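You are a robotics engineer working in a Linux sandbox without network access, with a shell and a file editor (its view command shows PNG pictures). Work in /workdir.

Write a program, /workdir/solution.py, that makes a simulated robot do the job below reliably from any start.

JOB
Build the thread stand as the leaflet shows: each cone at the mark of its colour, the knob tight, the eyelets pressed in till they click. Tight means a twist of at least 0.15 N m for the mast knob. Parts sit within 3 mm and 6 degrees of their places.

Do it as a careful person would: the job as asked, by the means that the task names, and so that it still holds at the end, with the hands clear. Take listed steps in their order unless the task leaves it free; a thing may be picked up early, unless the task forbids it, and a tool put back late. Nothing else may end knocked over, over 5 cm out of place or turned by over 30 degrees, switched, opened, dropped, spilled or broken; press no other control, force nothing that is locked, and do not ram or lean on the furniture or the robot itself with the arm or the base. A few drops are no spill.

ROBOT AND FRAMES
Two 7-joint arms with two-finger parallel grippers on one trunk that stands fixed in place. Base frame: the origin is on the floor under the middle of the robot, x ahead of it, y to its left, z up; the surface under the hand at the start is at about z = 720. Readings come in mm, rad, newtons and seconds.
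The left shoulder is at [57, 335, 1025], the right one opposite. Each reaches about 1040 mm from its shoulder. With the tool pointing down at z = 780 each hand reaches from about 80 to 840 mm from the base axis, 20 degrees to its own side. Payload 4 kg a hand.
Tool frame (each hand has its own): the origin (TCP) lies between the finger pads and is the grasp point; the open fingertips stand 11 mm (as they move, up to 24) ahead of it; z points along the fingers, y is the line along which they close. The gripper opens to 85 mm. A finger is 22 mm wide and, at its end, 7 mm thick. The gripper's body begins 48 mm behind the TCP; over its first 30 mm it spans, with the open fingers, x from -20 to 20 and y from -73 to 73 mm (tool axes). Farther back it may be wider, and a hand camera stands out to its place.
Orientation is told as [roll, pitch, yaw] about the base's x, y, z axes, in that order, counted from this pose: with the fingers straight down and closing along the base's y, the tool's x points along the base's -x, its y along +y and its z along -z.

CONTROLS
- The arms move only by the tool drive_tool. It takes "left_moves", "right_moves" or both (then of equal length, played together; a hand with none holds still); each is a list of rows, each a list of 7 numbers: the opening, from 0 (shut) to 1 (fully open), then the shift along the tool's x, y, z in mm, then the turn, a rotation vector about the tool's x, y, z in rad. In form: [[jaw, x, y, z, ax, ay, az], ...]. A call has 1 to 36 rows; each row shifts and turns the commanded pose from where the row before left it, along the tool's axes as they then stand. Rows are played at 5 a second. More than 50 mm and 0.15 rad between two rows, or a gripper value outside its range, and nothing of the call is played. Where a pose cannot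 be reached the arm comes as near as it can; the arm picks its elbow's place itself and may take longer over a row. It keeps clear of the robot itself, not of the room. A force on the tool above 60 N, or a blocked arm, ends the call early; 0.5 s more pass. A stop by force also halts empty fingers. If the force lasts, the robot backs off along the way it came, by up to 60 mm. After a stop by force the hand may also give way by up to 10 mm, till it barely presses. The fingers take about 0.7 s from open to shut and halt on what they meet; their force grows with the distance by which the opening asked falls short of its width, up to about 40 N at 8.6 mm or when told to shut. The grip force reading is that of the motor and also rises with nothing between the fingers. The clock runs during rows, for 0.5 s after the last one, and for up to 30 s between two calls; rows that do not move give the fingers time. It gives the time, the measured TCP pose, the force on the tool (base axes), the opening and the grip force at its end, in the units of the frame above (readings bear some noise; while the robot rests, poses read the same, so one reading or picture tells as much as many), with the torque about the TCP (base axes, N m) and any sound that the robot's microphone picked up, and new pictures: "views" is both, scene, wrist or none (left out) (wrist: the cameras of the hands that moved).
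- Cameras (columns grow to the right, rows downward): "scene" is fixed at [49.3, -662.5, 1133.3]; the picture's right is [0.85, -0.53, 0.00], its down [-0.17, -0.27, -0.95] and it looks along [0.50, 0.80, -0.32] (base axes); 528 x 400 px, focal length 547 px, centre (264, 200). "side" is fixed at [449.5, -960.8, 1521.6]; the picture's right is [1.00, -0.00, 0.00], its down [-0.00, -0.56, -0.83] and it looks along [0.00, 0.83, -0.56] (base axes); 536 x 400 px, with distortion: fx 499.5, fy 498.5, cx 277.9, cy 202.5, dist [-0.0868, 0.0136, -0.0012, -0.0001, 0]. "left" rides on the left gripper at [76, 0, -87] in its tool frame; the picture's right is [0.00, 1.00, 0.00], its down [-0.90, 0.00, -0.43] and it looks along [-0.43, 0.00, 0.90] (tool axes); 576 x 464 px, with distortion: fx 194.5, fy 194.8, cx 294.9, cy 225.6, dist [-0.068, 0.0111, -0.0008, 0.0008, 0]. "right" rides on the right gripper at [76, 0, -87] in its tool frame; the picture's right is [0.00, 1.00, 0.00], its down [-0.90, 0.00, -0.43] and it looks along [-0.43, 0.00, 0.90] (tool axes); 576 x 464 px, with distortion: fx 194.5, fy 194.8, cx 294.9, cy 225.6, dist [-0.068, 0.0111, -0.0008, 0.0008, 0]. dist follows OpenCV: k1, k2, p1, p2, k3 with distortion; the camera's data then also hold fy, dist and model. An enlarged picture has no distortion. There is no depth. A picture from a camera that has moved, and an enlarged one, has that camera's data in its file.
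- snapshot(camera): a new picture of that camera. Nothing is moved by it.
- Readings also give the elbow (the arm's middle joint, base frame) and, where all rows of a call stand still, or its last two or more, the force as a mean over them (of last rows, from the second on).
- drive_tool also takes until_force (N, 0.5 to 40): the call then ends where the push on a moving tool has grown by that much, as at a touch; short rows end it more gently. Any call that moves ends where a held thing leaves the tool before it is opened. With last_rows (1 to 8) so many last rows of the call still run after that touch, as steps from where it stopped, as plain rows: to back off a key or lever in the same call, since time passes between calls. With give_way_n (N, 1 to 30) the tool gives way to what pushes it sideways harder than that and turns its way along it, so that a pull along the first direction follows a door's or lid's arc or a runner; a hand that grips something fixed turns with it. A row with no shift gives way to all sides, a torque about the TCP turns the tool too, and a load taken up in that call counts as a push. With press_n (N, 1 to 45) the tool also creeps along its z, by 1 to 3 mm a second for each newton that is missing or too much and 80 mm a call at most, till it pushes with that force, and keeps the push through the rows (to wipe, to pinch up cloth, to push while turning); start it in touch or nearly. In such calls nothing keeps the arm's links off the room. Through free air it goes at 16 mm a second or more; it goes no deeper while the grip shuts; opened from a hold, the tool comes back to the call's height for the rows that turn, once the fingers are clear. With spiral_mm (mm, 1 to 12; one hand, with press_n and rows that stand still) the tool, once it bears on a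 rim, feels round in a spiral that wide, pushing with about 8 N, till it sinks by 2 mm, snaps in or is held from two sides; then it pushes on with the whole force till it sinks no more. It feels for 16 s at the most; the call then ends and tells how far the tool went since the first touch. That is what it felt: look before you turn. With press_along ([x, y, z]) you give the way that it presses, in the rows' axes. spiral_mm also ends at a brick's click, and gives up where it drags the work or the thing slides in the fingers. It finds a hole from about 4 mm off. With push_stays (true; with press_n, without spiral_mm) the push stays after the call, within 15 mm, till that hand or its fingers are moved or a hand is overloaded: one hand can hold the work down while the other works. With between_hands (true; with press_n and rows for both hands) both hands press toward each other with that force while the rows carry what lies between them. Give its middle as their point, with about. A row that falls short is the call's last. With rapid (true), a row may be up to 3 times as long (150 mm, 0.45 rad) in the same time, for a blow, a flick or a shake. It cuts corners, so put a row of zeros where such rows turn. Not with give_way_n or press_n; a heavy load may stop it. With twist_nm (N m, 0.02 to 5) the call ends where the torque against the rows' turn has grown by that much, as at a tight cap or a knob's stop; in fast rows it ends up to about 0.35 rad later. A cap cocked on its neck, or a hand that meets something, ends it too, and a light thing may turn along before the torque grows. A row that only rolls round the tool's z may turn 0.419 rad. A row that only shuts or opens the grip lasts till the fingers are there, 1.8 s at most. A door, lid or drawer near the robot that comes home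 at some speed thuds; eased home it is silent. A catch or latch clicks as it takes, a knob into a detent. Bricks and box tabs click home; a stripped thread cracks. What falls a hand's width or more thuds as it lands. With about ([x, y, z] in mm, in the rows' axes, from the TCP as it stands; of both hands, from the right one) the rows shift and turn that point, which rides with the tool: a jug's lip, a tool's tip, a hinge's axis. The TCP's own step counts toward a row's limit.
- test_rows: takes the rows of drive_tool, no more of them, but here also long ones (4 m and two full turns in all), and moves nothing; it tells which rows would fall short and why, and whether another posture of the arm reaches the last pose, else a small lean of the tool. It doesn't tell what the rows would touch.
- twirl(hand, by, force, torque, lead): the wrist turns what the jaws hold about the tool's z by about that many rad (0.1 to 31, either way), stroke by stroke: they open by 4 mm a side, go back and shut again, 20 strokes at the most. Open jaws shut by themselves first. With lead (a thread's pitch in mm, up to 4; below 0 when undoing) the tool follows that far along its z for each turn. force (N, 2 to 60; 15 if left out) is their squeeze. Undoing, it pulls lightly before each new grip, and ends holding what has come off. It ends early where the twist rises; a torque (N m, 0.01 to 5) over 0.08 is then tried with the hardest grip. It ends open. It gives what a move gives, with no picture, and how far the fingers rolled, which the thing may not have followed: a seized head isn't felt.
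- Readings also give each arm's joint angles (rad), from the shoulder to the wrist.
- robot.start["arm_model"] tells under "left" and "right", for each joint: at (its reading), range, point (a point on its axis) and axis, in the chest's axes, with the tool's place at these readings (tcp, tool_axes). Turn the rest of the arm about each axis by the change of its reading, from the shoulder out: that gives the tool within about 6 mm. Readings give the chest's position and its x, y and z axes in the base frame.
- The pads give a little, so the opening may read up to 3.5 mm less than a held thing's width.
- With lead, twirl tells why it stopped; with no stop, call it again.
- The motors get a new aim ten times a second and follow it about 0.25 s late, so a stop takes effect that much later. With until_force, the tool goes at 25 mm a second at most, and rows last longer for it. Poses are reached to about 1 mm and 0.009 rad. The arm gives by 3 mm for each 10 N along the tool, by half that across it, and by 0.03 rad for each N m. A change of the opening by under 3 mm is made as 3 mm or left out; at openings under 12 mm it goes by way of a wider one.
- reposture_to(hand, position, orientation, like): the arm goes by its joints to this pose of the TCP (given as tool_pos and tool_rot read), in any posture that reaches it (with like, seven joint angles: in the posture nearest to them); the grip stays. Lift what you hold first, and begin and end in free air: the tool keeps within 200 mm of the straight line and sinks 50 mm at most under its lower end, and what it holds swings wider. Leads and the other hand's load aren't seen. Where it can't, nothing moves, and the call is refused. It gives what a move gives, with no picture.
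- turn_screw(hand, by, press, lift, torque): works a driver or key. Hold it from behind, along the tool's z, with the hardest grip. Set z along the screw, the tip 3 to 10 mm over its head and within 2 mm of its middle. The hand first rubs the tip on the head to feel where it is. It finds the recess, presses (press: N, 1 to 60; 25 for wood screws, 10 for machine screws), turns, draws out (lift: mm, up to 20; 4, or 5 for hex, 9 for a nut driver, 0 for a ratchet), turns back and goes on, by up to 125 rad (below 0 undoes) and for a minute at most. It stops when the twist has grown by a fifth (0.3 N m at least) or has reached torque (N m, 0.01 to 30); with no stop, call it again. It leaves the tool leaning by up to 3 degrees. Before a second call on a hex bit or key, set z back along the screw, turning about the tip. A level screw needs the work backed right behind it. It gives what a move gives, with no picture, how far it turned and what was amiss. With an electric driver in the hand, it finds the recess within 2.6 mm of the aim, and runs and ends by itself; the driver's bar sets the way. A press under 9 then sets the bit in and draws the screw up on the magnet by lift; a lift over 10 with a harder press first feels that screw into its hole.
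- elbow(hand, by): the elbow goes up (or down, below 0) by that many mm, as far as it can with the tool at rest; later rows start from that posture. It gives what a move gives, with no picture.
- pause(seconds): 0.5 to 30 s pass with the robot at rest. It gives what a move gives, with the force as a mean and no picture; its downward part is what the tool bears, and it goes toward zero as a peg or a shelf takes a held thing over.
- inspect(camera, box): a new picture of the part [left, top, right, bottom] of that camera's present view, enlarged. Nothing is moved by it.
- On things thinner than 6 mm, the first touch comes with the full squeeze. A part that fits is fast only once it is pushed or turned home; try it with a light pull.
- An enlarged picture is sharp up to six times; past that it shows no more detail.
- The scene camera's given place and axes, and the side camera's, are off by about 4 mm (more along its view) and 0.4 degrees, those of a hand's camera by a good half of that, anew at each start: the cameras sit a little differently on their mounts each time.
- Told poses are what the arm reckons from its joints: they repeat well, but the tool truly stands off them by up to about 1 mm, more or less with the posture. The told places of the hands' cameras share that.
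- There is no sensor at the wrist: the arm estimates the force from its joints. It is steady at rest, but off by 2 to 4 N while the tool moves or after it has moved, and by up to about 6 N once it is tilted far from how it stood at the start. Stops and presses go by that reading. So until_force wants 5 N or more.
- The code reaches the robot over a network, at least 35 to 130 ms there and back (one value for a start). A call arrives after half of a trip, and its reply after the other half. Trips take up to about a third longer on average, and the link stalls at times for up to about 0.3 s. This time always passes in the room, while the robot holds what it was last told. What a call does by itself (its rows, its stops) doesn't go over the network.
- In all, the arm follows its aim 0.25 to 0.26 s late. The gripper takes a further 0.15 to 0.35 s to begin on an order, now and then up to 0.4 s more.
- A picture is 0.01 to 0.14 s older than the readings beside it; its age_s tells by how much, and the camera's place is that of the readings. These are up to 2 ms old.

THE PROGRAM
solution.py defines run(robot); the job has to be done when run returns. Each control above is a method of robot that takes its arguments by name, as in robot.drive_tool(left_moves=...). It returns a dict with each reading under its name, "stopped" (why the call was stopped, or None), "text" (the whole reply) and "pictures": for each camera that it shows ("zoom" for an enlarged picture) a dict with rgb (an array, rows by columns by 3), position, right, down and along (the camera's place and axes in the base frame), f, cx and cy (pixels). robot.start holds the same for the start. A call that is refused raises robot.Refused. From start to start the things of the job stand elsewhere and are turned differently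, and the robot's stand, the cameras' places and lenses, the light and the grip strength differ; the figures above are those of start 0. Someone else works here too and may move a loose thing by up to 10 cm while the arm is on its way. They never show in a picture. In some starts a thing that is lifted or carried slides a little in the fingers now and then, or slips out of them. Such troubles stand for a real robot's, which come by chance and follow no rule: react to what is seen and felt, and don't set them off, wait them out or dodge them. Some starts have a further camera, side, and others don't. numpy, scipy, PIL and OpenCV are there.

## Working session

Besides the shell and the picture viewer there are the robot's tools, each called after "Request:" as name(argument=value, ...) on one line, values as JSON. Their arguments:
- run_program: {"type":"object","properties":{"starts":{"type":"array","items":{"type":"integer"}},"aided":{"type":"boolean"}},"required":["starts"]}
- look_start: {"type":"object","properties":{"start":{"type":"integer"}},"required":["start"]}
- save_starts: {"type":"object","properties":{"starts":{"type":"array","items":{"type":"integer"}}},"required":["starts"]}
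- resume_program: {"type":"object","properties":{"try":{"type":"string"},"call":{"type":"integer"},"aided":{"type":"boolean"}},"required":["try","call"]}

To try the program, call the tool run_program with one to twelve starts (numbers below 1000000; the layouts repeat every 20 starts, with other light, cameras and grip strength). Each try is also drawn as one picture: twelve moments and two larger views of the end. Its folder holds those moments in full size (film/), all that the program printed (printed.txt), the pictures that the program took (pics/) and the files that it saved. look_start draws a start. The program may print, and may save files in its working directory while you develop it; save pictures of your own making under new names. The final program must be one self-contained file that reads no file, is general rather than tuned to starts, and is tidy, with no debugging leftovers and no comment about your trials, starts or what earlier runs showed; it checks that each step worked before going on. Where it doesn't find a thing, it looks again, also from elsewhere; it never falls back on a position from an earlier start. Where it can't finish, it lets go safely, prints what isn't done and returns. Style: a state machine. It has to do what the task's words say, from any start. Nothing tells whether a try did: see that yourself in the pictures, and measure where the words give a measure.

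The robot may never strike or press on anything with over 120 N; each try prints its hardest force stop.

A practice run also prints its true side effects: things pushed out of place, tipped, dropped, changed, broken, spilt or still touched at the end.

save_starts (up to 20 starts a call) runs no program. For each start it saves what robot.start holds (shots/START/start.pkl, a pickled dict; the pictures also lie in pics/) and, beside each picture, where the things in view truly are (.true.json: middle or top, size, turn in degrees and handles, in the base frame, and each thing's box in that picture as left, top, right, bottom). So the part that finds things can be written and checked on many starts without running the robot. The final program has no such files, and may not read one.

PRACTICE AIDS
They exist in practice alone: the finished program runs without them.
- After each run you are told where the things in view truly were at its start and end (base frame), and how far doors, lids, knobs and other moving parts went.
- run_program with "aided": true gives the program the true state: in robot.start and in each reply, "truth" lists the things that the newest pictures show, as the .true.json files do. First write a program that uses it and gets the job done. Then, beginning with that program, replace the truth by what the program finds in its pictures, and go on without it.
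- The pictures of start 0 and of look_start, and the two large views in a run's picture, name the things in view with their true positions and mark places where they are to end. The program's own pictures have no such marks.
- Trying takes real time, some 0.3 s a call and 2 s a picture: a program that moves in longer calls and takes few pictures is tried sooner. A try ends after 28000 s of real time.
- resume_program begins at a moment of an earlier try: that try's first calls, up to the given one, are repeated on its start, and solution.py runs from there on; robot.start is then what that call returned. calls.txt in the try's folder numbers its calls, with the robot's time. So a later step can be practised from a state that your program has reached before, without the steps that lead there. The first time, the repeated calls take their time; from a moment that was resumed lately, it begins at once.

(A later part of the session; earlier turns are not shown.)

```bash
cd /workdir/dev; cat p1_geom.py p2_pieces.py p2_models.py
```

```text
"""Builds the thread stand: pads, holders, cones, masts, guide arm, knob and eyelets.

Lengths are in mm, angles in rad, forces in N; places are in the robot's base frame
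unless a name says otherwise.
"""
import functools
import itertools

import cv2
import numpy as np
from scipy import ndimage
from scipy.spatial import ConvexHull
from scipy.spatial.transform import Rotation

TABLE = 720.0
UP = np.array([0.0, 0.0, 1.0])
TOOL_DOWN = np.diag([-1.0, 1.0, -1.0])
SIDE = {"left": 1, "right": -1}
deg = np.radians


class Trouble(Exception):
    """A step did not work; it may work when it is tried again."""


class Dropped(Trouble):
    """The part has left the fingers."""


class GiveUp(Exception):
    """The job cannot be carried on."""


# ---------------------------------------------------------------- poses

def turn(vector):
    """The matrix of a rotation vector."""
    return cv2.Rodrigues(np.asarray(vector, float))[0]


def turn_vector(matrix):
    return Rotation.from_matrix(matrix).as_rotvec()


def wrap(angle, period=2 * np.pi):
    return (angle + period / 2) % period - period / 2


def vec(x, y, z=0.0):
    return np.array([x, y, z], float)


def heading(angle):
    return vec(np.cos(angle), np.sin(angle))


class Pose:
    """A place p and axes R (as columns)."""

    def __init__(self, p=(0, 0, 0), R=None):
        self.p = np.array(p, float)
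        self.R = np.eye(3) if R is None else np.array(R, float)

    @staticmethod
    def upright(p, yaw=0.0):
        return Pose(p, turn(UP * yaw))

    @staticmethod
    def tool(p, yaw):
        """A tool that points straight down."""
        return Pose(p, turn(UP * yaw) @ TOOL_DOWN)

    def __call__(self, points):
        return np.asarray(points, float) @ self.R.T + self.p

    def __matmul__(self, other):
        return Pose(self(other.p), self.R @ other.R)

    def inverse(self):
        return Pose(-self.R.T @ self.p, self.R.T)

    def moved(self, shift):
        return Pose(self.p + shift, self.R)

    def raised(self, height):
        return self.moved(UP * height)

    def nudged(self, change):
        """Shifted by change[:3] and turned by change[3:], both in the outer axes."""
        return Pose(self.p + change[:3], turn(change[3:]) @ self.R)

    def distance(self, other):
        """How far apart two poses are, a turn counting as it moves a point 100 mm away."""
        return float(np.linalg.norm(self.p - other.p) + 100 * np.linalg.norm(turn_vector(self.R.T @ other.R)))

    @property
    def yaw(self):
        return float(np.arctan2(-self.R[0, 1], self.R[1, 1]))

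    @property
    def tilt(self):
        """How far the z axis is from pointing up."""
        return float(np.arccos(np.clip(self.R[2, 2], -1, 1)))


# ---------------------------------------------------------------- convex shapes

# The way in which red, green and blue change at the edge of a patch of each colour.
SHADES = {None: (0, 0, 0), "metal": (0, 0, 0), "grey": (-0.5, -0.2, 0.4), "dark": (-0.33, -0.33, -0.33),
          "hole": (-0.33, -0.33, -0.33), "white": (-0.1, 0.1, 0.7), "red": (0.6, -0.6, 0.0), "yellow": (0.3, 0.3, -0.6),
          "blue": (-0.6, 0.0, 0.6), "green": (-0.6, 0.6, 0.0)}


class Piece:
    """A convex piece of a model.

    Outlines that lie against a solid of their own or a higher layer do not show. A flat
    piece shows only from the side that it faces. A piece of weight 0 is not looked for.
    """

    def __init__(self, corners, colour=None, layer=0, weight=1.0, facing=UP):
        self.corners = np.asarray(corners, float)
        self.solid = np.ptp(self.corners @ facing) > 1e-6
        self.colour, self.layer, self.weight, self.facing = colour, layer, weight, facing

    def planes(self):
        few = self.corners[::3] if len(self.corners) >= 96 else self.corners
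        return np.unique(ConvexHull(few).equations.round(5), axis=0)

    def skin(self, spacing):
        """Points spread over the surface."""
        points = []
        for a, b, c in self.corners[ConvexHull(self.corners).simplices]:
            count = int(np.ceil(max(map(np.linalg.norm, (b - a, c - a, c - b))) / spacing))
            u, v = np.array([(i, j) for i in range(count + 1) for j in range(count + 1 - i)]).T / count
            points.append(a + u[:, None] * (b - a) + v[:, None] * (c - a))
        points = np.vstack([self.corners, *points])
        return points[np.unique(np.round(points / spacing), axis=0, return_index=True)[1]]


class Solid:
    """A solid piece at its place in the room."""

    def __init__(self, piece, pose):
        self.corners = pose(piece.corners)
        self.low, self.high = self.corners.min(0), self.corners.max(0)
        self.normals = piece.planes[:, :3] @ pose.R.T
        self.offsets = piece.planes[:, 3] - self.normals @ pose.p

    def gap(self, points, limit):
        """About how far the nearest of the points is, up to a limit; below 0 if it is inside."""
        near = points[np.all((points > self.low - limit) & (points < self.high + limit), axis=1)]
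        return min(limit, (near @ self.normals.T + self.offsets).max(1).min()) if len(near) else limit

    def hides(self, eye, points, margin=1.0):
        """Which of the points lie behind it."""
        rays = points - eye
        length = np.linalg.norm(rays, axis=1)
        rate = rays / length[:, None] @ self.normals.T
        when = (margin - self.normals @ eye - self.offsets) / np.where(np.abs(rate) < 1e-9, 1e-9, rate)
        enter = np.where(rate < 0, when, 0).max(1, initial=0)
        leave = np.where(rate < 0, np.inf, when).min(1)
        return enter < np.minimum(leave, length - 2.5 * margin)


def solids_of(model, pose):
    return [Solid(piece, pose) for piece in model if piece.solid]


def circle(radius, z, x=0.0, y=0.0, count=48):
    angles = np.linspace(0, 2 * np.pi, count, endpoint=False)
    return np.column_stack([x + radius * np.cos(angles), y + radius * np.sin(angles), np.full(count, z)])


def oblong(depth, width, z, x=0.0, y=0.0, corner=0.0):
    signs = ((1, 1), (-1, 1), (-1, -1), (1, -1))
    return np.vstack([circle(corner, z, x + a * (depth / 2 - corner), y + b * (width / 2 - corner),
                             16 if corner else 1) for a, b in signs])


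def drum(*rings, x=0.0, y=0.0):
    """A round solid from the radius and height of its rings."""
    return np.vstack([circle(radius, z, x, y) for radius, z in rings])


def post(*squares):
    """A square solid from the width and height of its sections."""
    return np.vstack([oblong(width, width, z) for width, z in squares])


def block(depth, width, low, high, x=0.0, y=0.0):
    return np.vstack([oblong(depth, width, low, x, y), oblong(depth, width, high, x, y)])


# ---------------------------------------------------------------- the parts

PITCH = 78.0
PLATE = 14.0
SPINDLE_TOP = 84.0
SOCKET_X, SOCKET_TOP = 54.0, 54.0
PAD_HEIGHT = 8.6
ROWS = (-PITCH, 0.0, PITCH)
THREADS = ("yellow", "red", "blue")


class Kind:
    """A kind of part. Its model stands on z = 0 as it does in the finished stand.

    grip is the height of the TCP over the foot when it is held, width what the fingers then
    span, and period the turn after which it looks the same (0: it is round). A reversible
    part has two ends that are alike.
    """

    def __init__(self, name, model, grip=0.0, width=0.0, period=0.0, reversible=False, probes=None):
        self.name, self.model, self.probes = name, model, probes
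        self.grip, self.width, self.period, self.reversible = grip, width, period, reversible
        self.corners = np.vstack([piece.corners for piece in model])
        self.height = self.corners[:, 2].max()

    def skin(self):
        return np.vstack([piece.skin(7.0) for piece in self.model if piece.solid])

    def symmetries(self):
        """The poses, in its own axes, in which the part is the same."""
        spins = [Pose.upright((0, 0, 0), yaw) for yaw in np.arange(0, 2 * np.pi - 1e-6, self.period or deg(15))]
        flip = Pose(UP * self.height, turn((0, np.pi, 0)))
        return spins + [flip @ spin for spin in spins if self.reversible]

    def rests(self):
        """The poses in which it can lie on a level surface at the origin, the upright one first."""
        solid = [piece.corners for piece in self.model if piece.solid]
        centre = np.average([c.mean(0) for c in solid], axis=0, weights=[ConvexHull(c).volume for c in solid])
        outline = self.corners[:, ::2].round(3)
        outline = outline[ConvexHull(outline).vertices]
        poses = [Pose()]
        for a, b in zip(outline, np.roll(outline, -1, 0)):
            length, angle = np.linalg.norm(b - a), np.arctan2(*(b - a)[::-1])
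            if length > 6 and 1 < (centre[::2] - a) @ (b - a) / length < length - 1 and abs(angle) > 0.1:
                lying = Pose(R=turn((0, angle, 0)))
                poses.append(lying.moved(-vec(lying(centre)[0], 0, lying(self.corners)[:, 2].min())))
        return [pose for pose in poses if not (self.reversible and pose.tilt > 3)]

    def shaded(self):
        """The model in the hand's shade, where white and grey tell nothing."""
        return [Piece(piece.corners, None if piece.colour in ("white", "grey") else piece.colour,
                      piece.layer, piece.weight) for piece in self.model]


def base_kind(colours):
    """The base, about the foot of its middle spindle; x points to the socket."""
    model = [Piece(block(118, 240, 0, PLATE, 10.5), weight=0),
             Piece(block(24, 24, PLATE, SOCKET_TOP, SOCKET_X), layer=1, weight=0),
             Piece(oblong(24, 24, SOCKET_TOP, SOCKET_X), layer=2, weight=0.5)]
    for colour, y in zip(colours, ROWS):
        model += [Piece(oblong(12, 36, PLATE, -37, y, 2.5), colour, 1),
                  Piece(drum((3, PLATE), (3, SPINDLE_TOP - 2.5), (1.5, SPINDLE_TOP), y=y), layer=3, weight=0.5)]
    return Kind("base", model, period=2 * np.pi)


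def guide_arm_kind(colours):
    """The guide arm, about the foot of its hub."""
    model = [Piece(block(24, 184, 0, 10, -SOCKET_X), "dark"), Piece(block(30, 24, 0, 10, -27), "dark"),
             Piece(post((24, 0), (24, 20)), "dark"), Piece(oblong(8.2, 8.2, 19), "hole", 1, 0.5)]
    for colour, hole, dot in zip(colours, ROWS, (-60, -18, 60)):
        model += [Piece(circle(6, 10, -SOCKET_X, dot), colour, 1), Piece(circle(5, 9.5, -SOCKET_X, hole), "hole", 1, 0.5)]
    return Kind("guide arm", model, grip=26, width=24, period=2 * np.pi)


def cone_kind(colour):
    model = [Piece(drum((26.7, 2), (17.8, 97.5)), colour), Piece(drum((9.9, 97.5), (9.4, 108)), layer=1),
             Piece(circle(7.6, 108), "hole", 2)]
    return Kind(f"{colour} cone", model, grip=75, width=44)


PAD = Kind("pad", [Piece(drum((27, 0), (27, PAD_HEIGHT)), "grey"), Piece(circle(3.55, PAD_HEIGHT), "hole", 1)],
           grip=22.6, width=54, reversible=True)
HOLDER = Kind("cone holder", [Piece(drum((17.2, 0), (13.2, 40)), "white"), Piece(circle(3.45, 40), "hole", 1)],
              grip=38, width=31)
CONES = {colour: cone_kind(colour) for colour in THREADS}
LOWER_MAST = Kind("lower mast", [Piece(post((10, 0), (12, 1), (12, 119), (10, 120)), "metal"),
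                                 Piece(oblong(11, 11, 119.5), layer=1, weight=0.5)],
                  grip=112, width=12, period=np.pi / 2, reversible=True)
COUPLER = Kind("coupler", [Piece(post((23, 0), (23, 64)), "dark"), Piece(oblong(14.4, 14.4, 64), layer=1, weight=0.5)],
               grip=58, width=23, period=np.pi / 2, reversible=True)
UPPER_MAST = Kind("threaded mast", [Piece(post((10, 0), (12, 1), (12, 110)), "metal"),
                                    Piece(post((8, 110), (8, 129), (7, 129.5))),
                                    Piece(drum((2.8, 129.5), (2.8, 140.5), (2, 141.5)))],
                  grip=101, width=12, period=np.pi / 2)
KNOB = Kind("knob", [Piece(drum((13.9, 3.8), (13.9, 14.7)), "green"), Piece(circle(3.25, 14.7), "hole", 1),
                     Piece(drum((8, 0), (8, 3.8)), weight=0)], grip=26.5, width=27.5)
EYELET = Kind("eyelet", [Piece(drum((8, 9), (8, 17.5), (6.5, 19)), "white"),
                         Piece(drum((4, 0), (5, 1.5), (5, 9)), "white")], grip=35.5, width=16)
THREAD_PITCH = 1.0
THREAD_START = 5.7
# The guide arm in the base's axes, as its weight makes the mast lean.
SAGGING_ARM = Pose((SOCKET_X - 6.3, 0, 247.8), turn((0, deg(-3.5), 0)))

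# The rack, about the foot of its first eyelet; x runs along it to the masts.
RACK_TOP = 32.0
RACK = Kind("rack", [Piece(block(206.5, 53.5, 0, RACK_TOP, 76.7), weight=0.3)], period=2 * np.pi)
RACK_PLACES = [(EYELET, vec(x, 0, RACK_TOP - 9)) for x in (0, 35, 70)]
RACK_PLACES += [(LOWER_MAST, vec(111.5, 0, 7)), (UPPER_MAST, vec(157.5, 0, 7))]


def rack_with(places):
    """The rack as it looks with parts in it. Standing masts mirror the wood and have no colour."""
    parts = [Piece(piece.corners + place, piece.colour if kind is EYELET else None, piece.layer + 1, piece.weight)
             for kind, place in places for piece in kind.model if piece is not EYELET.model[1]]
    return Kind("rack", RACK.model + parts, period=2 * np.pi)


# The leaflet on its prop, about the middle of its foot.
LEAFLET = Kind("leaflet", [Piece([(x, y, z) for x, z in ((-2, 0), (150, 268), (190, 0)) for y in (-214, 214)])],
               period=2 * np.pi,
               probes=[("white", [(8, y, 15) for y in range(-200, 201, 25)], [(-9, y, 0) for y in range(-200, 201, 25)])]
               + [("white", [(x, side * 204, x * 1.75 + 2) for x in (5, 10, 15)],
                   [(x, side * 218, x * 1.75 + 2) for x in (0, 3, 6)]) for side in (1, -1)])

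# The table with the wall behind it, about a point on its middle line.
TABLE_DEPTH = 590.0
ROOM = Kind("table", [Piece(block(100, 3000, 0, 1200, TABLE_DEPTH / 2 + 50)), Piece(block(TABLE_DEPTH, 3000, -40, 0))],
            period=2 * np.pi,
            probes=[("wood", *[[(side * (TABLE_DEPTH / 2 + out), y, 0) for y in range(-300, 301, 20)] for out in (-7, 7)])
                    for side in (1, -1)])
```

```bash
cd /workdir/dev; cat p3_vision.py p4_hand.py
```

```text
# ---------------------------------------------------------------- pictures and model fits

LENS_SPREAD = np.array([2.0, 2.0, 2.0, 0.004, 0.004, 0.004])


class Lens:
    """A hand camera's told mount in the tool's axes, and how far its true pose is off that."""

    def __init__(self, mount):
        self.mount = mount
        self.error = Pose()


class View:
    """A picture from a hand's camera, with the camera's pose when it was taken."""

    def __init__(self, picture, lens):
        self.rgb = np.asarray(picture["rgb"], np.float32)
        axes = np.array([picture["right"], picture["down"], picture["along"]], float).T
        self.told = Pose(picture["position"], Rotation.from_matrix(axes).as_matrix())
        self.lens = lens
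        self.f = np.array([picture["f"], picture.get("fy", picture["f"])], float)
        self.centre = np.array([picture["cx"], picture["cy"]], float)
        self.dist = picture.get("dist")
        self.size = np.array(self.rgb.shape[1::-1])
        self.hand_solids = []
        self._smooth = {}

    @property
    def camera(self):
        return self.told @ self.lens.error

    @property
    def tool(self):
        return self.told @ self.lens.mount.inverse()

    def project(self, points, camera=None):
        camera = camera or self.camera
        local = (np.asarray(points, float) - camera.p) @ camera.R
        flat = np.clip(local[..., :2] / np.maximum(local[..., 2:], 1.0), -4, 4)
        if self.dist is not None:
            k1, k2, p1, p2 = self.dist[:4]
            x, y = flat[..., 0], flat[..., 1]
            r2 = x * x + y * y
            gain = 1 + k1 * r2 + k2 * r2 * r2
            flat = np.stack([x * gain + 2 * p1 * x * y + p2 * (r2 + 2 * x * x),
                             y * gain + 2 * p2 * x * y + p1 * (r2 + 2 * y * y)], -1)
        return flat * self.f + self.centre - 0.5

    def scale(self, point):
        """Pixels per mm at a point."""
        camera = self.camera
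        return self.f[0] / max((point - camera.p) @ camera.R[:, 2], 20.0)

    def inside(self, pixels, margin=3):
        return np.all((pixels >= margin) & (pixels < self.size - 1 - margin), axis=-1)

    def read(self, pixels, blur=0.0):
        """The colours at a two-dimensional array of pixel places."""
        blur = round(blur * 2) / 2
        if blur not in self._smooth:
            self._smooth[blur] = cv2.GaussianBlur(self.rgb, (0, 0), blur) if blur else self.rgb
        return cv2.remap(self._smooth[blur], pixels.astype(np.float32), None, cv2.INTER_LINEAR,
                         borderMode=cv2.BORDER_REPLICATE)

    def shows(self, points, solids=()):
        """Which points are in the picture, and behind neither the hand nor the solids."""
        eye = self.camera.p
        shown = self.inside(self.project(points))
        if shown.any():
            low, high = np.minimum(points.min(0), eye), np.maximum(points.max(0), eye)
            for solid in [*self.hand_solids, *solids]:
                if np.all(solid.low < high + 2) and np.all(solid.high > low - 2):
                    shown[shown] = ~solid.hides(eye, points[shown])
        return shown


class Edges:
    """Points along a model's outline as one view shows it, with their outward normals."""

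    def __init__(self, view, model, pose, solids=()):
        self.view = view
        eye = pose.inverse()(view.camera.p)
        pieces = [p for p in model if p.solid or p.facing @ (eye - p.corners[0]) > 0]
        flat = [view.project(pose(p.corners)).astype(np.float32) for p in pieces]
        rings = [cv2.convexHull(f, clockwise=False, returnPoints=False)[:, 0] for f in flat]
        rows = [(np.zeros((0, 3)), np.zeros((0, 2)), np.zeros((0, 3)), np.zeros(0))]
        for piece, pixels, ring in zip(pieces, flat, rings):
            if not piece.weight or len(ring) < 3:
                continue
            following = np.roll(ring, -1)
            sides = (pixels[following] - pixels[ring]).astype(float)
            length = np.linalg.norm(sides, axis=1) + 1e-9
            ends = np.cumsum(length)
            count = int(np.clip(ends[-1] / 4, 16, 140))
            along = (np.arange(count) + 0.5) * ends[-1] / count
            k = np.minimum(np.searchsorted(ends, along), len(ring) - 1)
            share = ((along - ends[k] + length[k]) / length[k])[:, None]
            points = piece.corners[ring[k]] * (1 - share) + piece.corners[following[k]] * share
            normals = sides[k][:, ::-1] * [1, -1] / length[k][:, None]
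            outside = view.project(pose(points)) + normals * 0.7
            keep = np.ones(count, bool)
            for cover, corners, outline in zip(pieces, flat, rings):
                if cover is not piece and cover.solid and cover.layer >= piece.layer:
                    keep &= ~within(corners[outline], outside)
            rows.append((points[keep], normals[keep], np.tile(SHADES[piece.colour], (keep.sum(), 1)),
                         np.full(keep.sum(), piece.weight)))
        columns = [np.concatenate(column) for column in zip(*rows)]
        shown = view.shows(pose(columns[0]), solids)
        self.points, self.normals, self.shades, self.weights = (column[shown] for column in columns)
        self.share = shown.mean() if len(shown) else 0.0

    def contrast(self, pixels, blur):
        """How clearly the expected edge shows at pixels (points x places x 2), and the colour step."""
        half = self.normals[:, None] * max(0.8, blur)
        inner, outer = self.view.read(pixels - half, blur), self.view.read(pixels + half, blur)
        change = inner - outer
        signed = np.any(self.shades != 0, axis=1)[:, None]
        step = np.where(signed, np.einsum("ijk,ik->ij", change, self.shades),
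                        np.sqrt((change ** 2).mean(-1)))
        return step / ((inner + outer).mean(-1) / 2 + 40), step

    def seek(self, pose, reach):
        """Finds where the picture's edges lie, within reach (pixels) along each normal."""
        start = self.view.project(pose(self.points))
        blur = float(np.clip(reach / 5, 1.0, 3.0))
        offsets = np.linspace(-reach, reach, 2 * int(min(reach * 2, 20)) + 1)
        clear, step = self.contrast(start[:, None] + offsets[:, None] * self.normals[:, None], blur)
        middle = step[:, 1:-1]
        peak = (middle >= step[:, :-2]) & (middle > step[:, 2:])
        merit = np.sqrt(np.maximum(clear[:, 1:-1], 0)) * np.exp(-(offsets[1:-1] / reach) ** 2) * peak
        best = merit.argmax(1) + 1
        row = np.arange(len(best))
        before, top, after = (step[row, best + k] for k in (-1, 0, 1))
        fine = np.clip(0.5 * (after - before) / np.maximum(2 * top - before - after, 1e-6), -1, 1)
        self.found = start + (offsets[best] + fine * (offsets[1] - offsets[0]))[:, None] * self.normals
        self.trust = np.clip((clear[row, best] - 0.01) / 0.05, 0, 1) * peak[row, best - 1]
        self.reach = np.full(len(best), reach)

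    def misfit(self, pose):
        return ((self.view.project(pose(self.points)) - self.found) * self.normals).sum(1)


def within(polygon, pixels):
    """Which pixels lie in a convex polygon, as cv2.convexHull orders it."""
    sides = np.roll(polygon, -1, 0) - polygon
    away = pixels[:, None] - polygon
    return np.all(sides[:, 0] * away[..., 1] - sides[:, 1] * away[..., 0] >= 0, axis=1)


def slide_to_match(views, model, pose, radius, solids=(), axes=np.eye(3)[:2]):
    """The best match of the outline when it is slid along two axes: score and pose."""
    sets = [e for e in (Edges(v, model, pose, solids) for v in views) if len(e.points) >= 10]
    if not sets:
        return 0.0, pose
    scales = [e.view.scale(pose(e.points.mean(0))) for e in sets]
    step = max(radius / 14, 1.0 / max(scales))
    line = np.arange(-np.ceil(radius / step), np.ceil(radius / step) + 1) * step
    shifts = np.stack(np.meshgrid(line, line), -1).reshape(-1, 2) @ axes
    score = 0.0
    for edges, scale in zip(sets, scales):
        pixels = edges.view.project(pose(edges.points)[:, None] + shifts)
        clear = edges.contrast(pixels, float(np.clip(step * scale * 0.7, 1, 4)))[0]
        score = score + edges.weights @ (np.tanh(clear / 0.12) * edges.view.inside(pixels))
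    return float(score.max() / sum(e.weights.sum() for e in sets)), pose.moved(shifts[score.argmax()])


def leeway(shifts, turns, axes=np.eye(3), lever=np.zeros(3)):
    """The ways in which a pose may be off: shifts along and turns about axes (columns).

    lever leads from the point that it turns about to its origin.
    """
    rows = [np.r_[axis * size, 0, 0, 0] for axis, size in zip(axes.T, shifts) if size]
    rows += [np.r_[np.cross(axis, lever), axis] * size for axis, size in zip(axes.T, turns) if size]
    return np.array(rows)


def fit(views, model, pose, ways, reach=3.0, solids=(), lens=None):
    """Fits a model's pose, and the error of a lens if one is given, to the edges in the views.

    Gives the pose and the share of the visible outline that the pictures bear out.
    """
    first, first_error = pose, lens and lens.error
    amount = np.zeros(len(ways) + (6 if lens else 0))

    def take(values):
        if lens:
            lens.error = first_error.nudged(values[-6:] * LENS_SPREAD)
        return first.nudged(values[:len(ways)] @ ways)

    def misfit(values):
        trial = take(values)
        return np.concatenate([e.misfit(trial) for e in sets])

    for span in np.geomspace(max(reach, 0.8), 0.8, 4).tolist() + [0.8]:
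        sets = [e for e in (Edges(v, model, pose, solids) for v in views) if len(e.points) >= 8]
        if not sets:
            return first, 0.0
        for edges in sets:
            edges.seek(pose, max(span * edges.view.scale(pose(edges.points.mean(0))), 2.5))
        limit, trust, weight = (np.concatenate(c) for c in zip(*[(e.reach, e.trust, e.weights) for e in sets]))
        miss = misfit(amount)
        slope = np.array([(misfit(amount + d) - miss) / 0.01 for d in np.eye(len(amount)) * 0.01]).T
        for _ in range(4):
            share = 0.25 * weight * trust / (1 + (miss / (0.25 * limit)) ** 2) / np.maximum(limit / 4, 1) ** 2
            normal = slope.T @ (slope * share[:, None]) + np.eye(len(amount))
            change = -np.linalg.solve(normal, slope.T @ (share * miss) + amount)
            amount, miss = amount + change, miss + slope @ change
        pose = take(amount)
    return pose, float(weight @ (trust * (np.abs(miss) < 0.5 * limit)) / weight.sum())

# ---------------------------------------------------------------- the hands

FULL_OPENING = 85.0
WRIST_LENGTH = 309.0
SHORTEST_ARM, LONGEST_ARM = 252.0, 728.0


def finger_length(opening):
    """How far the fingertips stand ahead of the TCP."""
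    return float(np.interp(opening, (0, 12, 28, 40, 54, 70, 85), (24, 24.3, 23.5, 22.4, 20.2, 16.1, 11)))


@functools.lru_cache
def hand_shape(opening):
    """The pieces of the hand that its camera can see, and points all over it, in the tool's axes."""
    tip, gap = finger_length(opening), opening / 2
    knuckle = 66 + 8 * opening / FULL_OPENING

    def limb(side, *sections):
        return Piece([(a * x, side * y, z) for x, near, far, z in sections for a in (1, -1) for y in (near, far)])

    seen = [Piece(block(42, 70, -80, -48))]
    for side in (1, -1):
        seen += [limb(side, (11, gap, gap + 7.5, tip), (11, gap, gap + 7.5, tip - 38)),
                 limb(side, (7, gap + 7, gap + 9, tip - 3), (9, gap + 5, gap + 15, tip - 38)),
                 limb(side, (15, gap + 2, gap + 28, tip - 37), (20, gap - 1, gap + 30, tip - 50), (20, 6, knuckle, -80))]
    rest = [drum((46, -142), (46, -78))[::4], drum((50, -355), (50, -142))[::4], block(44, 36, -122, -76, 80),
            block(30, 34, -128, -82, -52), block(60, 96, -182, -146, 56)]
    return seen, np.vstack([piece.skin(6.0) for piece in seen] + [Piece(c).skin(14.0) for c in rest])


class Arm:
    """The kinematics of one arm, from the robot's own description."""

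    def __init__(self, model, chest, side):
        self.at = np.array(model["at"], float)
        self.axes = np.array(model["axis"], float) @ chest.R.T
        self.axes /= np.linalg.norm(self.axes, axis=1)[:, None]
        self.points = chest(model["point"])
        self.tool = chest @ Pose(model["tcp"], np.array(model["tool_axes"]).T)
        self.shoulder = vec(*self.points[0][:2], self.points[1][2])
        self.side = side

    def bearing(self, place):
        return float(np.arctan2(place[1] - self.shoulder[1], place[0] - self.shoulder[0]))

    def length(self, tool):
        return np.linalg.norm(tool((0, 0, -WRIST_LENGTH)) - self.shoulder)

    def slack(self, tool):
        """How much farther the arm could stretch, or fold, than this pose needs."""
        length = self.length(tool)
        return min(LONGEST_ARM - length, length - SHORTEST_ARM)

    def headroom(self, tool):
        """How far the tool can rise from this pose."""
        wrist = tool((0, 0, -WRIST_LENGTH)) - self.shoulder
        return np.sqrt(max((LONGEST_ARM - 1) ** 2 - wrist[:2] @ wrist[:2], 0)) - wrist[2]

    def within_reach(self, tool):
        """The pose, drawn toward the shoulder as far as it has to be."""
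        for _ in range(3):
            tool = tool.moved(heading(self.bearing(tool.p)) * min(LONGEST_ARM - 8 - self.length(tool), 0))
        return tool

    def winding(self, tool):
        """The wrist's turn away from the end of its range, from 0 to a full turn."""
        return (self.side * (tool.yaw - self.bearing(tool.p))) % (2 * np.pi)

    def joints_for(self, tool):
        """Joint angles that reach a pose with the elbow up and a little outward."""
        angles = np.array([-self.side * self.bearing(tool.p), 0.7, -0.3, 1.3, 0, 1.2,
                           np.pi - self.winding(tool)])
        for _ in range(60):
            link, points, axes = Pose(), [], []
            for point, axis, change in zip(self.points, self.axes, angles - self.at):
                points.append(link(point))
                axes.append(link.R @ axis)
                swing = turn(axis * change)
                link = link @ Pose(point - swing @ point, swing)
            reached = link @ self.tool
            miss = np.r_[tool.p - reached.p, 300 * turn_vector(tool.R @ reached.R.T)]
            slope = np.vstack([np.cross(axes, reached.p - points).T, 300 * np.array(axes).T])
            slope[:, 2] = 0
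            step = np.linalg.solve(slope.T @ slope + 25 * np.eye(7), slope.T @ miss)
            angles += step / max(1, np.abs(step).max() / 0.3)
            angles[3] = max(angles[3], 0.1)
        angles[6] = np.clip(angles[6], -2.9, 2.9)
        return angles


class Hand:
    """One arm with its gripper and camera.

    aim is the pose that it was last told to take, load the thing in its fingers, and hold
    that thing's pose in the tool's axes.
    """

    def __init__(self, robot, name, readings):
        self.robot, self.name, self.side, self.readings = robot, name, SIDE[name], readings
        chest = Pose(readings["chest position"], np.array(readings["chest axes"]).T)
        self.arm = Arm(robot.start["arm_model"][name], chest, self.side)
        self.rest = Pose.tool((330, self.side * 420, 1060), self.side * deg(90))
        self.aim, self.bias = self.pose, Pose()
        self.jaw = float(np.clip(self.opening / FULL_OPENING, 0, 1))
        self.still = True
        self.load, self.hold, self.span = None, Pose(), 0.0
        self.lens = Lens(Pose())
        self.wide = View(robot.snapshot(camera=name)["pictures"][name], self.lens)
        self.lens.mount = self.pose.inverse() @ self.wide.told

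    def reading(self, what):
        return self.readings[f"{self.name}_{what}"]

    @property
    def pose(self):
        angles = self.reading("tool_rot")
        return Pose(self.reading("tool_pos"), Rotation.from_euler("xyz", angles).as_matrix() @ TOOL_DOWN)

    @property
    def seen(self):
        """The tool's pose among the things as its camera last placed them."""
        return self.pose @ self.bias

    @property
    def opening(self):
        return float(self.reading("width"))

    @property
    def force(self):
        return np.array(self.reading("force"), float)

    @property
    def torque(self):
        return np.array(self.reading("ft_torque"), float)

    @property
    def held(self):
        """The pose of the load."""
        return self.seen @ self.hold

    def note(self, reply):
        self.readings.update(reply)
        self.still = False
        return reply

    def pause(self, seconds=0.5):
        self.note(self.robot.pause(seconds=seconds))
        self.still = True
        self.mind_load()

    def mind_load(self, stopped=None):
        if self.load and (self.opening < self.span - 6 or "left the tool" in (stopped or "")):
            self.load = None
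            raise Dropped("the part left the fingers")

    def play(self, rows, **options):
        """Plays rows of shifts and turns; gives the reason if they were stopped."""
        for first in range(0, len(rows), 36):
            moves = [[self.jaw, *map(float, row)] for row in rows[first:first + 36]]
            reply = self.note(self.robot.drive_tool(**{f"{self.name}_moves": moves}, **options))
            if reply["stopped"]:
                return reply["stopped"]
        return None

    def follow(self, poses, step=45.0, **options):
        """Moves through poses in straight lines; gives the reason if it was stopped."""
        rows, here = [], self.aim
        for there in poses:
            swing, shift = turn_vector(here.R.T @ there.R), there.p - here.p
            most = 0.41 if np.abs(swing[:2]).max() + np.abs(shift @ here.R)[:2].max() < 1e-6 else 0.145
            count = int(max(1, np.ceil(np.linalg.norm(shift) / step), np.ceil(np.linalg.norm(swing) / most)))
            for k in range(count):
                axes = here.R @ turn(swing * k / count)
                rows.append(np.r_[axes.T @ shift / count, swing / count].round(7))
            here = there
        stopped = self.play(rows, **options)
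        self.aim = self.pose if stopped else here
        self.mind_load(stopped)
        return stopped

    def go(self, poses, step=45.0):
        """Moves through free air."""
        if self.follow(poses, step) or self.pose.distance(self.aim) > 10:
            self.aim = self.pose
            raise Trouble(f"the {self.name} hand did not get to its place")

    def shift(self, shift, step=45.0, **options):
        return self.follow([self.aim.moved(shift)], step, **options)

    def rise(self, height):
        self.shift(UP * np.clip(self.arm.headroom(self.aim) + 3, 0, height), 10.0)

    def settle(self, tool, point=(0, 0, 0), within=0.5):
        """Goes a short way to a pose and makes up for what a point of the tool then falls short."""
        for attempt in range(5):
            if not self.still:
                self.pause()
            if self.pose.distance(self.aim) > 3.5:
                self.aim = self.pose
            here = self.seen
            miss, swing = tool(point) - here(point), np.linalg.norm(turn_vector(here.R.T @ tool.R))
            if np.linalg.norm(miss * (1, 1, 0.5)) < within + 0.08 * attempt and swing < 0.015:
                return
            afar = swing >= 0.015 or np.linalg.norm(miss) > 1.5
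            self.go([self.aim @ here.inverse() @ tool if afar else self.aim.moved(0.7 * miss)], 15.0)
        self.pause()

    def open_to(self, opening):
        self.load = None
        self.jaw = float(np.clip(opening / FULL_OPENING, 0, 1))
        self.play([np.zeros(6)])

    def unwind(self, tool):
        """Goes to a pose by the joints, in the working posture."""
        angles = Rotation.from_matrix(tool.R @ TOOL_DOWN).as_euler("xyz")
        self.note(self.robot.reposture_to(hand=self.name, position=tool.p.tolist(), orientation=angles.tolist(),
                                          like=self.arm.joints_for(tool).tolist()))
        self.aim = tool

    def camera_over(self, place, height, yaw):
        """The upright tool pose, as near as the arm reaches, that has the camera over a place."""
        tool = Pose.tool(vec(place[0], place[1], height), yaw)
        return self.arm.within_reach(tool.moved(-(tool.R @ self.lens.mount.p) * (1, 1, 0)))

    def view(self, picture):
        view = View(picture, self.lens)
        view.hand_solids = solids_of(hand_shape(round(self.opening))[0], view.tool)
        self.bias = self.pose.inverse() @ view.tool
        return view

    def look(self, points=None, margin=8.0):
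        """A picture: the whole view, or enlarged to hold the points and a margin (mm) round them."""
        if not self.still:
            self.pause()
        if points is None:
            return self.view(self.robot.snapshot(camera=self.name)["pictures"][self.name])
        camera = self.pose @ self.lens.mount @ self.lens.error
        around = np.asarray(points, float).reshape(-1, 1, 3) + margin * np.vstack([np.eye(3), -np.eye(3)])
        pixels = self.wide.project(around.reshape(-1, 3), camera)
        size = self.wide.size
        low, high = np.clip(pixels.min(0), 0, size), np.clip(pixels.max(0), 0, size)
        half = size * np.clip(((high - low) / size).max(), 1 / 6, 0.95) / 2
        middle = np.clip((low + high) / 2, half, size - half)
        box = [int(round(v)) for v in (*(middle - half), *(middle + half))]
        return self.view(self.robot.inspect(camera=self.name, box=box)["pictures"]["zoom"])
```

```bash
cd /workdir/dev; cat p5_chart.py p6_scene.py p7_plan.py
```

```text
# ---------------------------------------------------------------- finding things

COLOURS = ("metal", "grey", "dark", "white", "red", "yellow", "blue", "green", "wood")
CELL = 3.0
BORDER = 150
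FOUND = 0.55


def colour_masks(view):
    """For each of COLOURS, the pixels that have it, judged against the wood of the table."""
    level = np.log(cv2.GaussianBlur(view.rgb, (0, 0), 0.7) + 8)
    red, warm, light = level[..., 0] - level[..., 1], level[..., 1] - level[..., 2], level.mean(-1)
    wood = (red > 0.04) & (red < 0.36) & (warm > 0.16) & (warm < 0.5)
    if wood.sum() < 500:
        return [np.zeros_like(wood)] * len(COLOURS)
    red, warm = red - np.median(red[wood]), warm - np.median(warm[wood])
    weights = wood.astype(np.float32) + 1e-3
    light = light - cv2.GaussianBlur(light * weights, (0, 0), 14) / cv2.GaussianBlur(weights, (0, 0), 14)
    plain = (warm < -0.15) & (warm > -0.56) & (red > -0.42) & (red < 0.0)
    return (plain & (light > -0.75), plain & (light > -0.75) & (light < 0.2), (plain & (light < -0.35)) | (light < -0.9),
            plain & (light > 0.02), (red > 0.35) & (warm < 0), (warm > 0.4) & (np.abs(red) < 0.2),
            (red < -0.36) & (warm < -0.56), (red < -0.5) & (warm > -0.3),
            (np.abs(red) < 0.2) & (warm > -0.15) & (warm < 0.3))


class Chart:
    """What several whole views show over a patch of the table, level by level."""

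    def __init__(self, views, low, high):
        self.views, self.low = views, np.array(low[:2], float)
        axes = [np.arange(a, b, CELL) for a, b in zip(low[:2], high[:2])]
        self.grid = np.stack(np.meshgrid(*axes, [TABLE], indexing="ij"), -1)[:, :, 0]
        self.masks, self.levels = [], {}
        for view in views:
            free = np.ones(view.rgb.shape[:2], np.float32)
            for solid in view.hand_solids:
                cv2.fillConvexPoly(free, cv2.convexHull(view.project(solid.corners).astype(np.int32)), 0)
            free = cv2.erode(free, np.ones((7, 7)))
            self.masks.append([mask * free for mask in colour_masks(view)] + [free])

    def level(self, height):
        """For each colour, the share of the views that show it at each place at this height."""
        height = 5 * round(height / 5) if height < 50 else 10 * round(height / 10)
        if height not in self.levels:
            points, total = self.grid + UP * height, 0.0
            for view, masks in zip(self.views, self.masks):
                rays = points - view.camera.p
                steep = (np.maximum(-rays[..., 2:], 0) / np.linalg.norm(rays, axis=-1, keepdims=True)) ** 4
                pixels = view.project(points).astype(np.float32)
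                total = total + steep * np.dstack([cv2.remap(mask, pixels, None, cv2.INTER_LINEAR) for mask in masks])
            shares = np.moveaxis(total[..., :-1] / (total[..., -1:] + 0.01), -1, 0).astype(np.float32)
            self.levels[height] = {colour: np.pad(share, BORDER, "edge") for colour, share in zip(COLOURS, shares)}
        return self.levels[height]

    def mean(self, colour, points):
        """For each place of a model, the share of its points that have a colour."""
        rows, columns = self.grid.shape[:2]
        cells = np.round(points[:, :2] / CELL).astype(int) + BORDER
        return sum(self.level(z)[colour][i:i + rows, j:j + columns] for (i, j), z in zip(cells, points[:, 2])) / len(points)

    def guesses(self, kind, poses, count):
        """The likeliest places for a kind that rests in one of the poses: scores and poses."""
        scores = np.array([np.mean([self.mean(colour, inner) - 0.8 * self.mean(colour, outer)
                                    for colour, inner, outer in probes(kind, pose)], axis=0) for pose in poses])
        best = ndimage.gaussian_filter(scores.max(0), 0.7)
        peaks = np.argwhere((best == ndimage.maximum_filter(best, 9)) & (best > 0.25))
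        peaks = sorted(peaks, key=lambda cell: -best[tuple(cell)])[:count]
        return [(float(best[i, j]), poses[scores[:, i, j].argmax()].moved(self.grid[i, j])) for i, j in peaks]


def probes(kind, pose):
    """For each coloured piece, points that should have its colour and points that should not."""
    if kind.probes:
        return [(colour, pose(inner), pose(outer)) for colour, inner, outer in kind.probes]
    found, ways = [], circle(1, 0, count=10)
    for piece in kind.model:
        if piece.colour in COLOURS:
            corners = pose(piece.corners)
            middle = corners.mean(0)
            few = corners[np.linspace(0, len(corners) - 1, min(len(corners), 14)).astype(int)] - middle
            inner = middle + np.vstack([few * (0.7 if piece.solid else 0.5), few[::3] * 0.35])
            outer = [corners[(corners @ (ways + UP * rise).T).argmax(0)] + ways * 7 for rise in (-0.5, 0.5)]
            found.append((piece.colour, inner, np.vstack(outer)))
    return found


def turns_of(kind, middle=0.0, span=np.pi, step=deg(6)):
    """Upright poses at the origin that differ for this kind."""
    if not kind.period:
        return [Pose()]
    span = min(span, kind.period / 2)
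    step = step if kind.period > np.pi else deg(15)
    return [Pose.upright((0, 0, 0), middle + yaw) for yaw in np.arange(-span, span - 1e-6, step)]


def lies_of(kind):
    """For each way in which a part can come to rest, the poses at the origin that differ for its kind."""
    lies = [turns_of(kind)]
    for rest in kind.rests[1:]:
        if kind.period > np.pi or rest.R[2, 0] > -1e-3:
            span = 0.1 if rest.tilt > 3.1 and not kind.period else np.pi if kind.reversible else 2 * np.pi
            lies.append([Pose.upright((0, 0, 0), yaw) @ rest for yaw in np.arange(0, span, deg(10))])
    return lies


def on_table(kind, pose, size=4.0):
    """The ways in which a thing that rests on a level surface may be off."""
    spins = kind.period or abs(pose.R[2, 2]) < 0.95
    return leeway((size, size, 0), (0, 0, 0.1 if spins else 0), lever=pose.p - pose(kind.corners).mean(0))


class Thing:
    """A thing of some kind, where it was last seen. It moves with the thing that it sits on."""

    def __init__(self, kind, pose, host=None):
        self.kind, self.host = kind, host
        self.pose = pose

    @property
    def pose(self):
        return self.host.pose @ self.seat if self.host else self.seat

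    @pose.setter
    def pose(self, pose):
        self.seat = self.host.pose.inverse() @ pose if self.host else pose

    @property
    def points(self):
        return self.pose(self.kind.corners)

    @property
    def middle(self):
        return (self.points.min(0) + self.points.max(0)) / 2

    def put(self, pose, host=None):
        self.host = host
        self.pose = pose

    def rides_on(self, other):
        return self.host is not None and (self.host is other or self.host.rides_on(other))

    def solids(self):
        return solids_of(self.kind.model, self.pose)


class Scene:
    """Everything that is known to stand on the table, and the places where parts have stood."""

    def __init__(self):
        self.things, self.homes = [], []
        self.base = self.rack = self.room = None

    def add(self, kind, pose, host=None):
        self.things.append(Thing(kind, pose, host))
        return self.things[-1]

    def solids(self, *without):
        return [solid for thing in self.things if thing not in without for solid in thing.solids()]

    def obstacles(self, *without):
        return self.solids(*without) + (self.room.solids() if self.room else [])

    def has_room(self, kind, pose, others):
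        """Whether a thing could be there: on the table or on another thing, and not inside one."""
        points = pose(kind.skin)
        if self.room and abs(self.room.pose.inverse()(points.mean(0))[0]) > TABLE_DEPTH / 2 - 5:
            return False
        low = points[points[:, 2] < points[:, 2].min() + 8]
        borne = low[:, 2].min() < TABLE + 3 or gap(others, low - UP * 4, 1.0) < 0
        return borne and gap(others, points, 1.0) > -5 and gap(others, low.mean(0, keepdims=True), 2.0) > 1

    def spot(self, chart, kind, poses, *without, tries=10):
        """Where the chart's pictures show things of a kind: merits and poses, the best first."""
        found, others = [], self.solids(*without)
        for score, guess in chart.guesses(kind, poses, 200):
            if len(found) < tries and self.has_room(kind, guess, others):
                views = [view for view in chart.views if view.scale(guess.p) > 0.3]
                pose, support = match(views, kind, guess, 6 + kind.height / 8, others)
                found.append((float(np.sqrt(score * support)), pose))
        return sorted(found, key=lambda entry: -entry[0])

    def follow_up(self, chart, anchor):
        """Finds the base or the rack in a chart, with what it carries; tells whether it is there."""
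        riders = [thing for thing in self.things if thing.rides_on(anchor)]
        kind = rack_with([(t.kind, t.seat.p) for t in riders]) if anchor is self.rack else anchor.kind
        hiding = self.solids(anchor, *riders) if anchor is self.rack else self.solids(anchor)
        if fit(chart.views, kind.model, anchor.pose, on_table(kind, anchor.pose, 1.0), 3.0, hiding)[1] > 0.5:
            return True
        found = [entry for pose in turns_of(kind, anchor.pose.yaw, deg(32), deg(8)) if probes(kind, pose)
                 for entry in self.spot(chart, kind, [pose], anchor, *riders, tries=1)]
        merit, pose = max(found, key=lambda entry: entry[0], default=(0, None))
        if merit > FOUND:
            anchor.pose = pose
        return merit > FOUND

    def free_places(self, thing):
        """Places on the table with room for a part and the fingers round it, the nearest first."""
        others, reach = self.solids(thing), np.linalg.norm(thing.kind.corners[:, :2], axis=1).max()
        area = np.vstack([circle(radius, 6, count=24) for radius in np.linspace(0, reach + 20, 5)])
        places = [place for place in self.homes if gap(others, area + place, 1.0) > 0]
        return sorted(places, key=lambda place: np.linalg.norm(place - thing.pose.p))[:8]


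def match(views, kind, guess, radius, solids, ways=None):
    """Fits a thing whose place is known within a radius, and its turn roughly."""
    yaws = (-8, -4, 0, 4, 8)
    if abs(guess.R[2, 2]) > 0.95:
        yaws = {0: [0], np.pi / 2: range(-30, 46, 15)}.get(kind.period, yaws)
    trials = [slide_to_match(views, kind.model, guess.nudged(np.r_[0, 0, 0, UP * deg(yaw)]), radius, solids)
              for yaw in yaws]
    best = max(trials, key=lambda trial: trial[0])[1]
    return fit(views, kind.model, best, on_table(kind, best) if ways is None else ways, 4.0, solids)


def refit(views, kind, pose, ways, radius, solids):
    """Fits a thing where it should be; if the pictures do not bear that out, within a radius."""
    found = fit(views, kind.model, pose, ways, 4.0, solids)
    if found[1] < 0.7:
        found = max(found, match(views, kind, pose, radius, solids, ways), key=lambda entry: entry[1])
    return found


def shown(view, kind, pose, solids):
    """The share of a thing's outline that a view should show."""
    return Edges(view, kind.model, pose, solids).share


def gap(solids, points, limit):
    low, high = points.min(0) - limit, points.max(0) + limit
    return min([limit] + [s.gap(points, limit) for s in solids if np.all(s.low < high) and np.all(s.high > low)])


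# ---------------------------------------------------------------- grips and routes

CLEARANCE = 20.0
CRUISING_HEIGHT = 125.0
FINGER_ROOM = 13.0
STEEPEST = deg(62)
# How far aside a part is offered at each try, in the direction that the camera judges worst.
RETRIES = (0.0, 1.8, -1.8, 3.4, -3.4)


class Move:
    """How a part gets somewhere.

    grasp is the tool's pose in the part's axes, and seat the part's last pose in the axes of
    its host, or in the base frame if it is to rest on the table.
    """

    def __init__(self, hand, thing, grasp, seat, host=None, entry=0.0, gap=15.0):
        self.hand, self.thing, self.grasp = hand, thing, grasp
        self.seat, self.host, self.entry, self.gap = seat, host, entry, gap
        self.swings, self.misses = False, 0

    @property
    def target(self):
        return self.host.pose @ self.seat if self.host else self.seat

    @property
    def axis(self):
        return self.target.R[:, 2] if self.host else UP

    def over(self, height):
        """The tool's pose that has the held part at a height over its seat; after a miss, a little aside."""
        tool = self.target.moved(self.axis * height) @ self.hand.hold.inverse()
        return tool.moved(np.cross(tool.R[:, 1], self.axis) * RETRIES[self.misses])

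    @property
    def height(self):
        """How high over its seat the held part is."""
        return float((self.hand.held.p - self.target.p) @ self.axis)


def grasp_from_above(kind, yaw, lean):
    """The tool's pose in the axes of an upright part, leaning about the line of closing."""
    pivot = finger_length(kind.width) - 6
    tips = Pose.tool((0, 0, kind.grip - pivot + 11 * abs(np.sin(lean))), yaw)
    return tips @ Pose(R=turn((0, lean, 0))) @ Pose((0, 0, -pivot))


def grasp_aslant(kind, yaw, lean, rests):
    """The grasp at a steep lean that covers most of the part and clears the table in two poses."""
    tip = finger_length(kind.width)
    band = np.linspace(kind.grip - tip, min(kind.height, kind.grip), 15)[:, None] * UP
    middle = Pose.tool(band.mean(0), yaw) @ Pose(R=turn((0, lean, 0)))
    best = (0.4, None)
    for depth, side in itertools.product(np.arange(-2.0, 13.0), np.arange(-8.0, 9.0, 2.0)):
        tool = middle @ Pose((side, 0, depth - tip))
        ends = tool([(-11, 0, tip), (11, 0, tip)])
        if all(rest(ends)[:, 2].min() > rest(kind.corners)[:, 2].min() + 0.7 for rest in rests):
            x, _, z = tool.inverse()(band).T
            merit = np.mean((np.abs(x) < 10) & (z < tip - 1)) + 0.01 * (depth - abs(side))
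            best = max(best, (merit, tool), key=lambda entry: entry[0])
    return best[1]


def clear_rise(kind, pose, tool):
    """How far the open hand has to rise from its grip to be over a part."""
    tip = finger_length(kind.width)
    return pose(kind.corners)[:, 2].max() - tool([(-11, 0, tip), (11, 0, tip)])[:, 2].min() + 5


def strain(hand, tool, rise, opening, solids):
    """How awkward it is to bring the open hand down to a pose from a height; inf if it cannot be done."""
    lean = np.pi - tool.tilt
    if lean > STEEPEST:
        return np.inf
    slack = min(hand.arm.slack(tool), hand.arm.slack(tool.raised(rise)))
    wind = np.degrees(np.pi - abs(np.pi - hand.arm.winding(tool)) - 1.3 * max(0, lean - deg(16)))
    if slack < 0 or wind < 14:
        return np.inf
    points = tool(hand_shape(round(opening))[1])
    low, high = points.min(0) - 14, points.max(0) + 14
    # Points under a solid have passed it on their way down.
    gaps = np.array([14] + [solid.gap(np.maximum(points, (-np.inf, -np.inf, solid.low[2] + 1)), 14)
                            for solid in solids if np.all(solid.low < high) and np.all(solid.high > low)])
    if gaps.min() < -0.5:
        return np.inf
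    across = max(0, -hand.side * tool.p[1] - 100)
    return (max(0, 30 - slack) ** 2 / 30 + max(0, 40 - wind) ** 2 / 15 + ((14 - gaps) ** 2).sum() / 2
            + across / 3 + 2 * np.degrees(lean))


def best_grip(hands, kind, grasps, starts, ends, rise, solids, run=1):
    """The easiest way to take a part from one of its starts to one of its ends.

    A part that is to be turned at its end needs a run of neighbouring ends within reach.
    Gives the cost, the hand, the grasp and the numbers of the start and the end.
    """
    opening, best = kind.width + FINGER_ROOM, (np.inf, None, None, 0, 0)
    body, fingers = solids_of(kind.model, Pose()), hand_shape(round(opening))[1]
    for grasp in grasps:
        picks, puts = [start @ grasp for start in starts], [end @ grasp for end in ends]
        leaning = sum(2 * np.degrees(np.pi - max(tool.tilt for tool in tools)) for tools in (picks, puts))
        if leaning > best[0] or gap(body, grasp(fingers), 1.0) < 0:
            continue
        for hand in hands:
            first = np.array([strain(hand, tool, clear_rise(kind, start, tool) + 10, opening, solids)
                              for start, tool in zip(starts, picks)])
            if first.min() >= best[0]:
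                continue
            last = np.array([strain(hand, tool, max(rise, clear_rise(kind, end, tool)), opening, solids)
                             + 8 * (1 - np.cos(tool.yaw)) for end, tool in zip(ends, puts)])
            last = np.max([np.roll(last, k - run // 2) for k in range(run)], axis=0)
            turning = np.subtract.outer(*[[hand.arm.winding(tool) for tool in tools] for tools in (picks, puts)])
            costs = first[:, None] + last + np.abs(turning)
            i, j = np.unravel_index(costs.argmin(), costs.shape)
            if costs[i, j] < best[0]:
                best = (costs[i, j], hand, grasp, i, j)
    return best


def route(hand, goal, solids):
    """Poses that lead from the hand's aim to a goal, up, across and down, clear of the solids."""
    arm, start = hand.arm, hand.aim
    points = hand_shape(round(hand.opening))[1]
    if hand.load:
        points = np.vstack([points, hand.hold(hand.load.kind.skin)])
    stride = 18.0 if hand.load else 28.0
    ends = [(pose.p[:2], gap(solids, pose(points), CLEARANCE)) for pose in (start, goal)]
    windings = [arm.winding(start), arm.winding(goal)]
    leans = [turn_vector(Pose.tool(p.p, p.yaw).R.T @ p.R) for p in (start, goal)]

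    def pose_at(place, done):
        yaw = arm.bearing(place) + hand.side * (windings[0] + done * (windings[1] - windings[0]))
        pose = Pose.tool(place, yaw) @ Pose(R=turn(leans[0] + done * (leans[1] - leans[0])))
        return pose.raised(min(arm.headroom(pose), 0))

    def path(level, inward):
        a, b = vec(*start.p[:2], level), vec(*goal.p[:2], level)
        bends = [a, b] if inward is None else [vec(min(p[0], max(a[0], b[0]) - inward), *p[1:]) for p in (a, b)]
        stops = [(start.p, 0), (a, 0), (bends[0], 0), (bends[1], 1), (b, 1), (goal.p, 1)]
        poses = []
        for (p, before), (q, after) in zip(stops, stops[1:]):
            swing = (after - before) * (abs(windings[1] - windings[0]) + np.linalg.norm(leans[1] - leans[0]))
            count = int(np.ceil(max(np.linalg.norm(q - p) / stride, swing / 0.1)))
            even = np.arange(1, count + 1) / max(count, 1)
            eased = even - 0.4 * np.sin(2 * np.pi * even) / (2 * np.pi)
            poses += [pose_at(p + (q - p) * t, before + (after - before) * t) for t in eased]
        return poses[:-1] + [goal]

    def clear(pose, clearance, widening):
        need = min([clearance] + [room + widening * np.linalg.norm(pose.p[:2] - end) for end, room in ends])
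        return arm.slack(pose) > -1 and gap(solids, pose(points), CLEARANCE) >= need - 1.5

    lowest = max(start.p[2], goal.p[2])
    if np.linalg.norm((goal.p - start.p)[:2]) > 120:
        lowest = max(lowest, TABLE + CRUISING_HEIGHT + start.p[2] - start(points)[:, 2].min())
    choices = sorted(itertools.product(range(0, 330, 30), (None, 100, 200, 300)), key=lambda c: c[0] + 0.8 * (c[1] or 0))
    for margins, (rise, inward) in itertools.product(((CLEARANCE, 0.25), (CLEARANCE, 0), (10, 0), (3, 0)), choices):
        poses = path(lowest + rise, inward)
        if all(clear(pose, *margins) for pose in poses[:-1]):
            return poses
    raise Trouble(f"no clear way for the {hand.name} hand")
```

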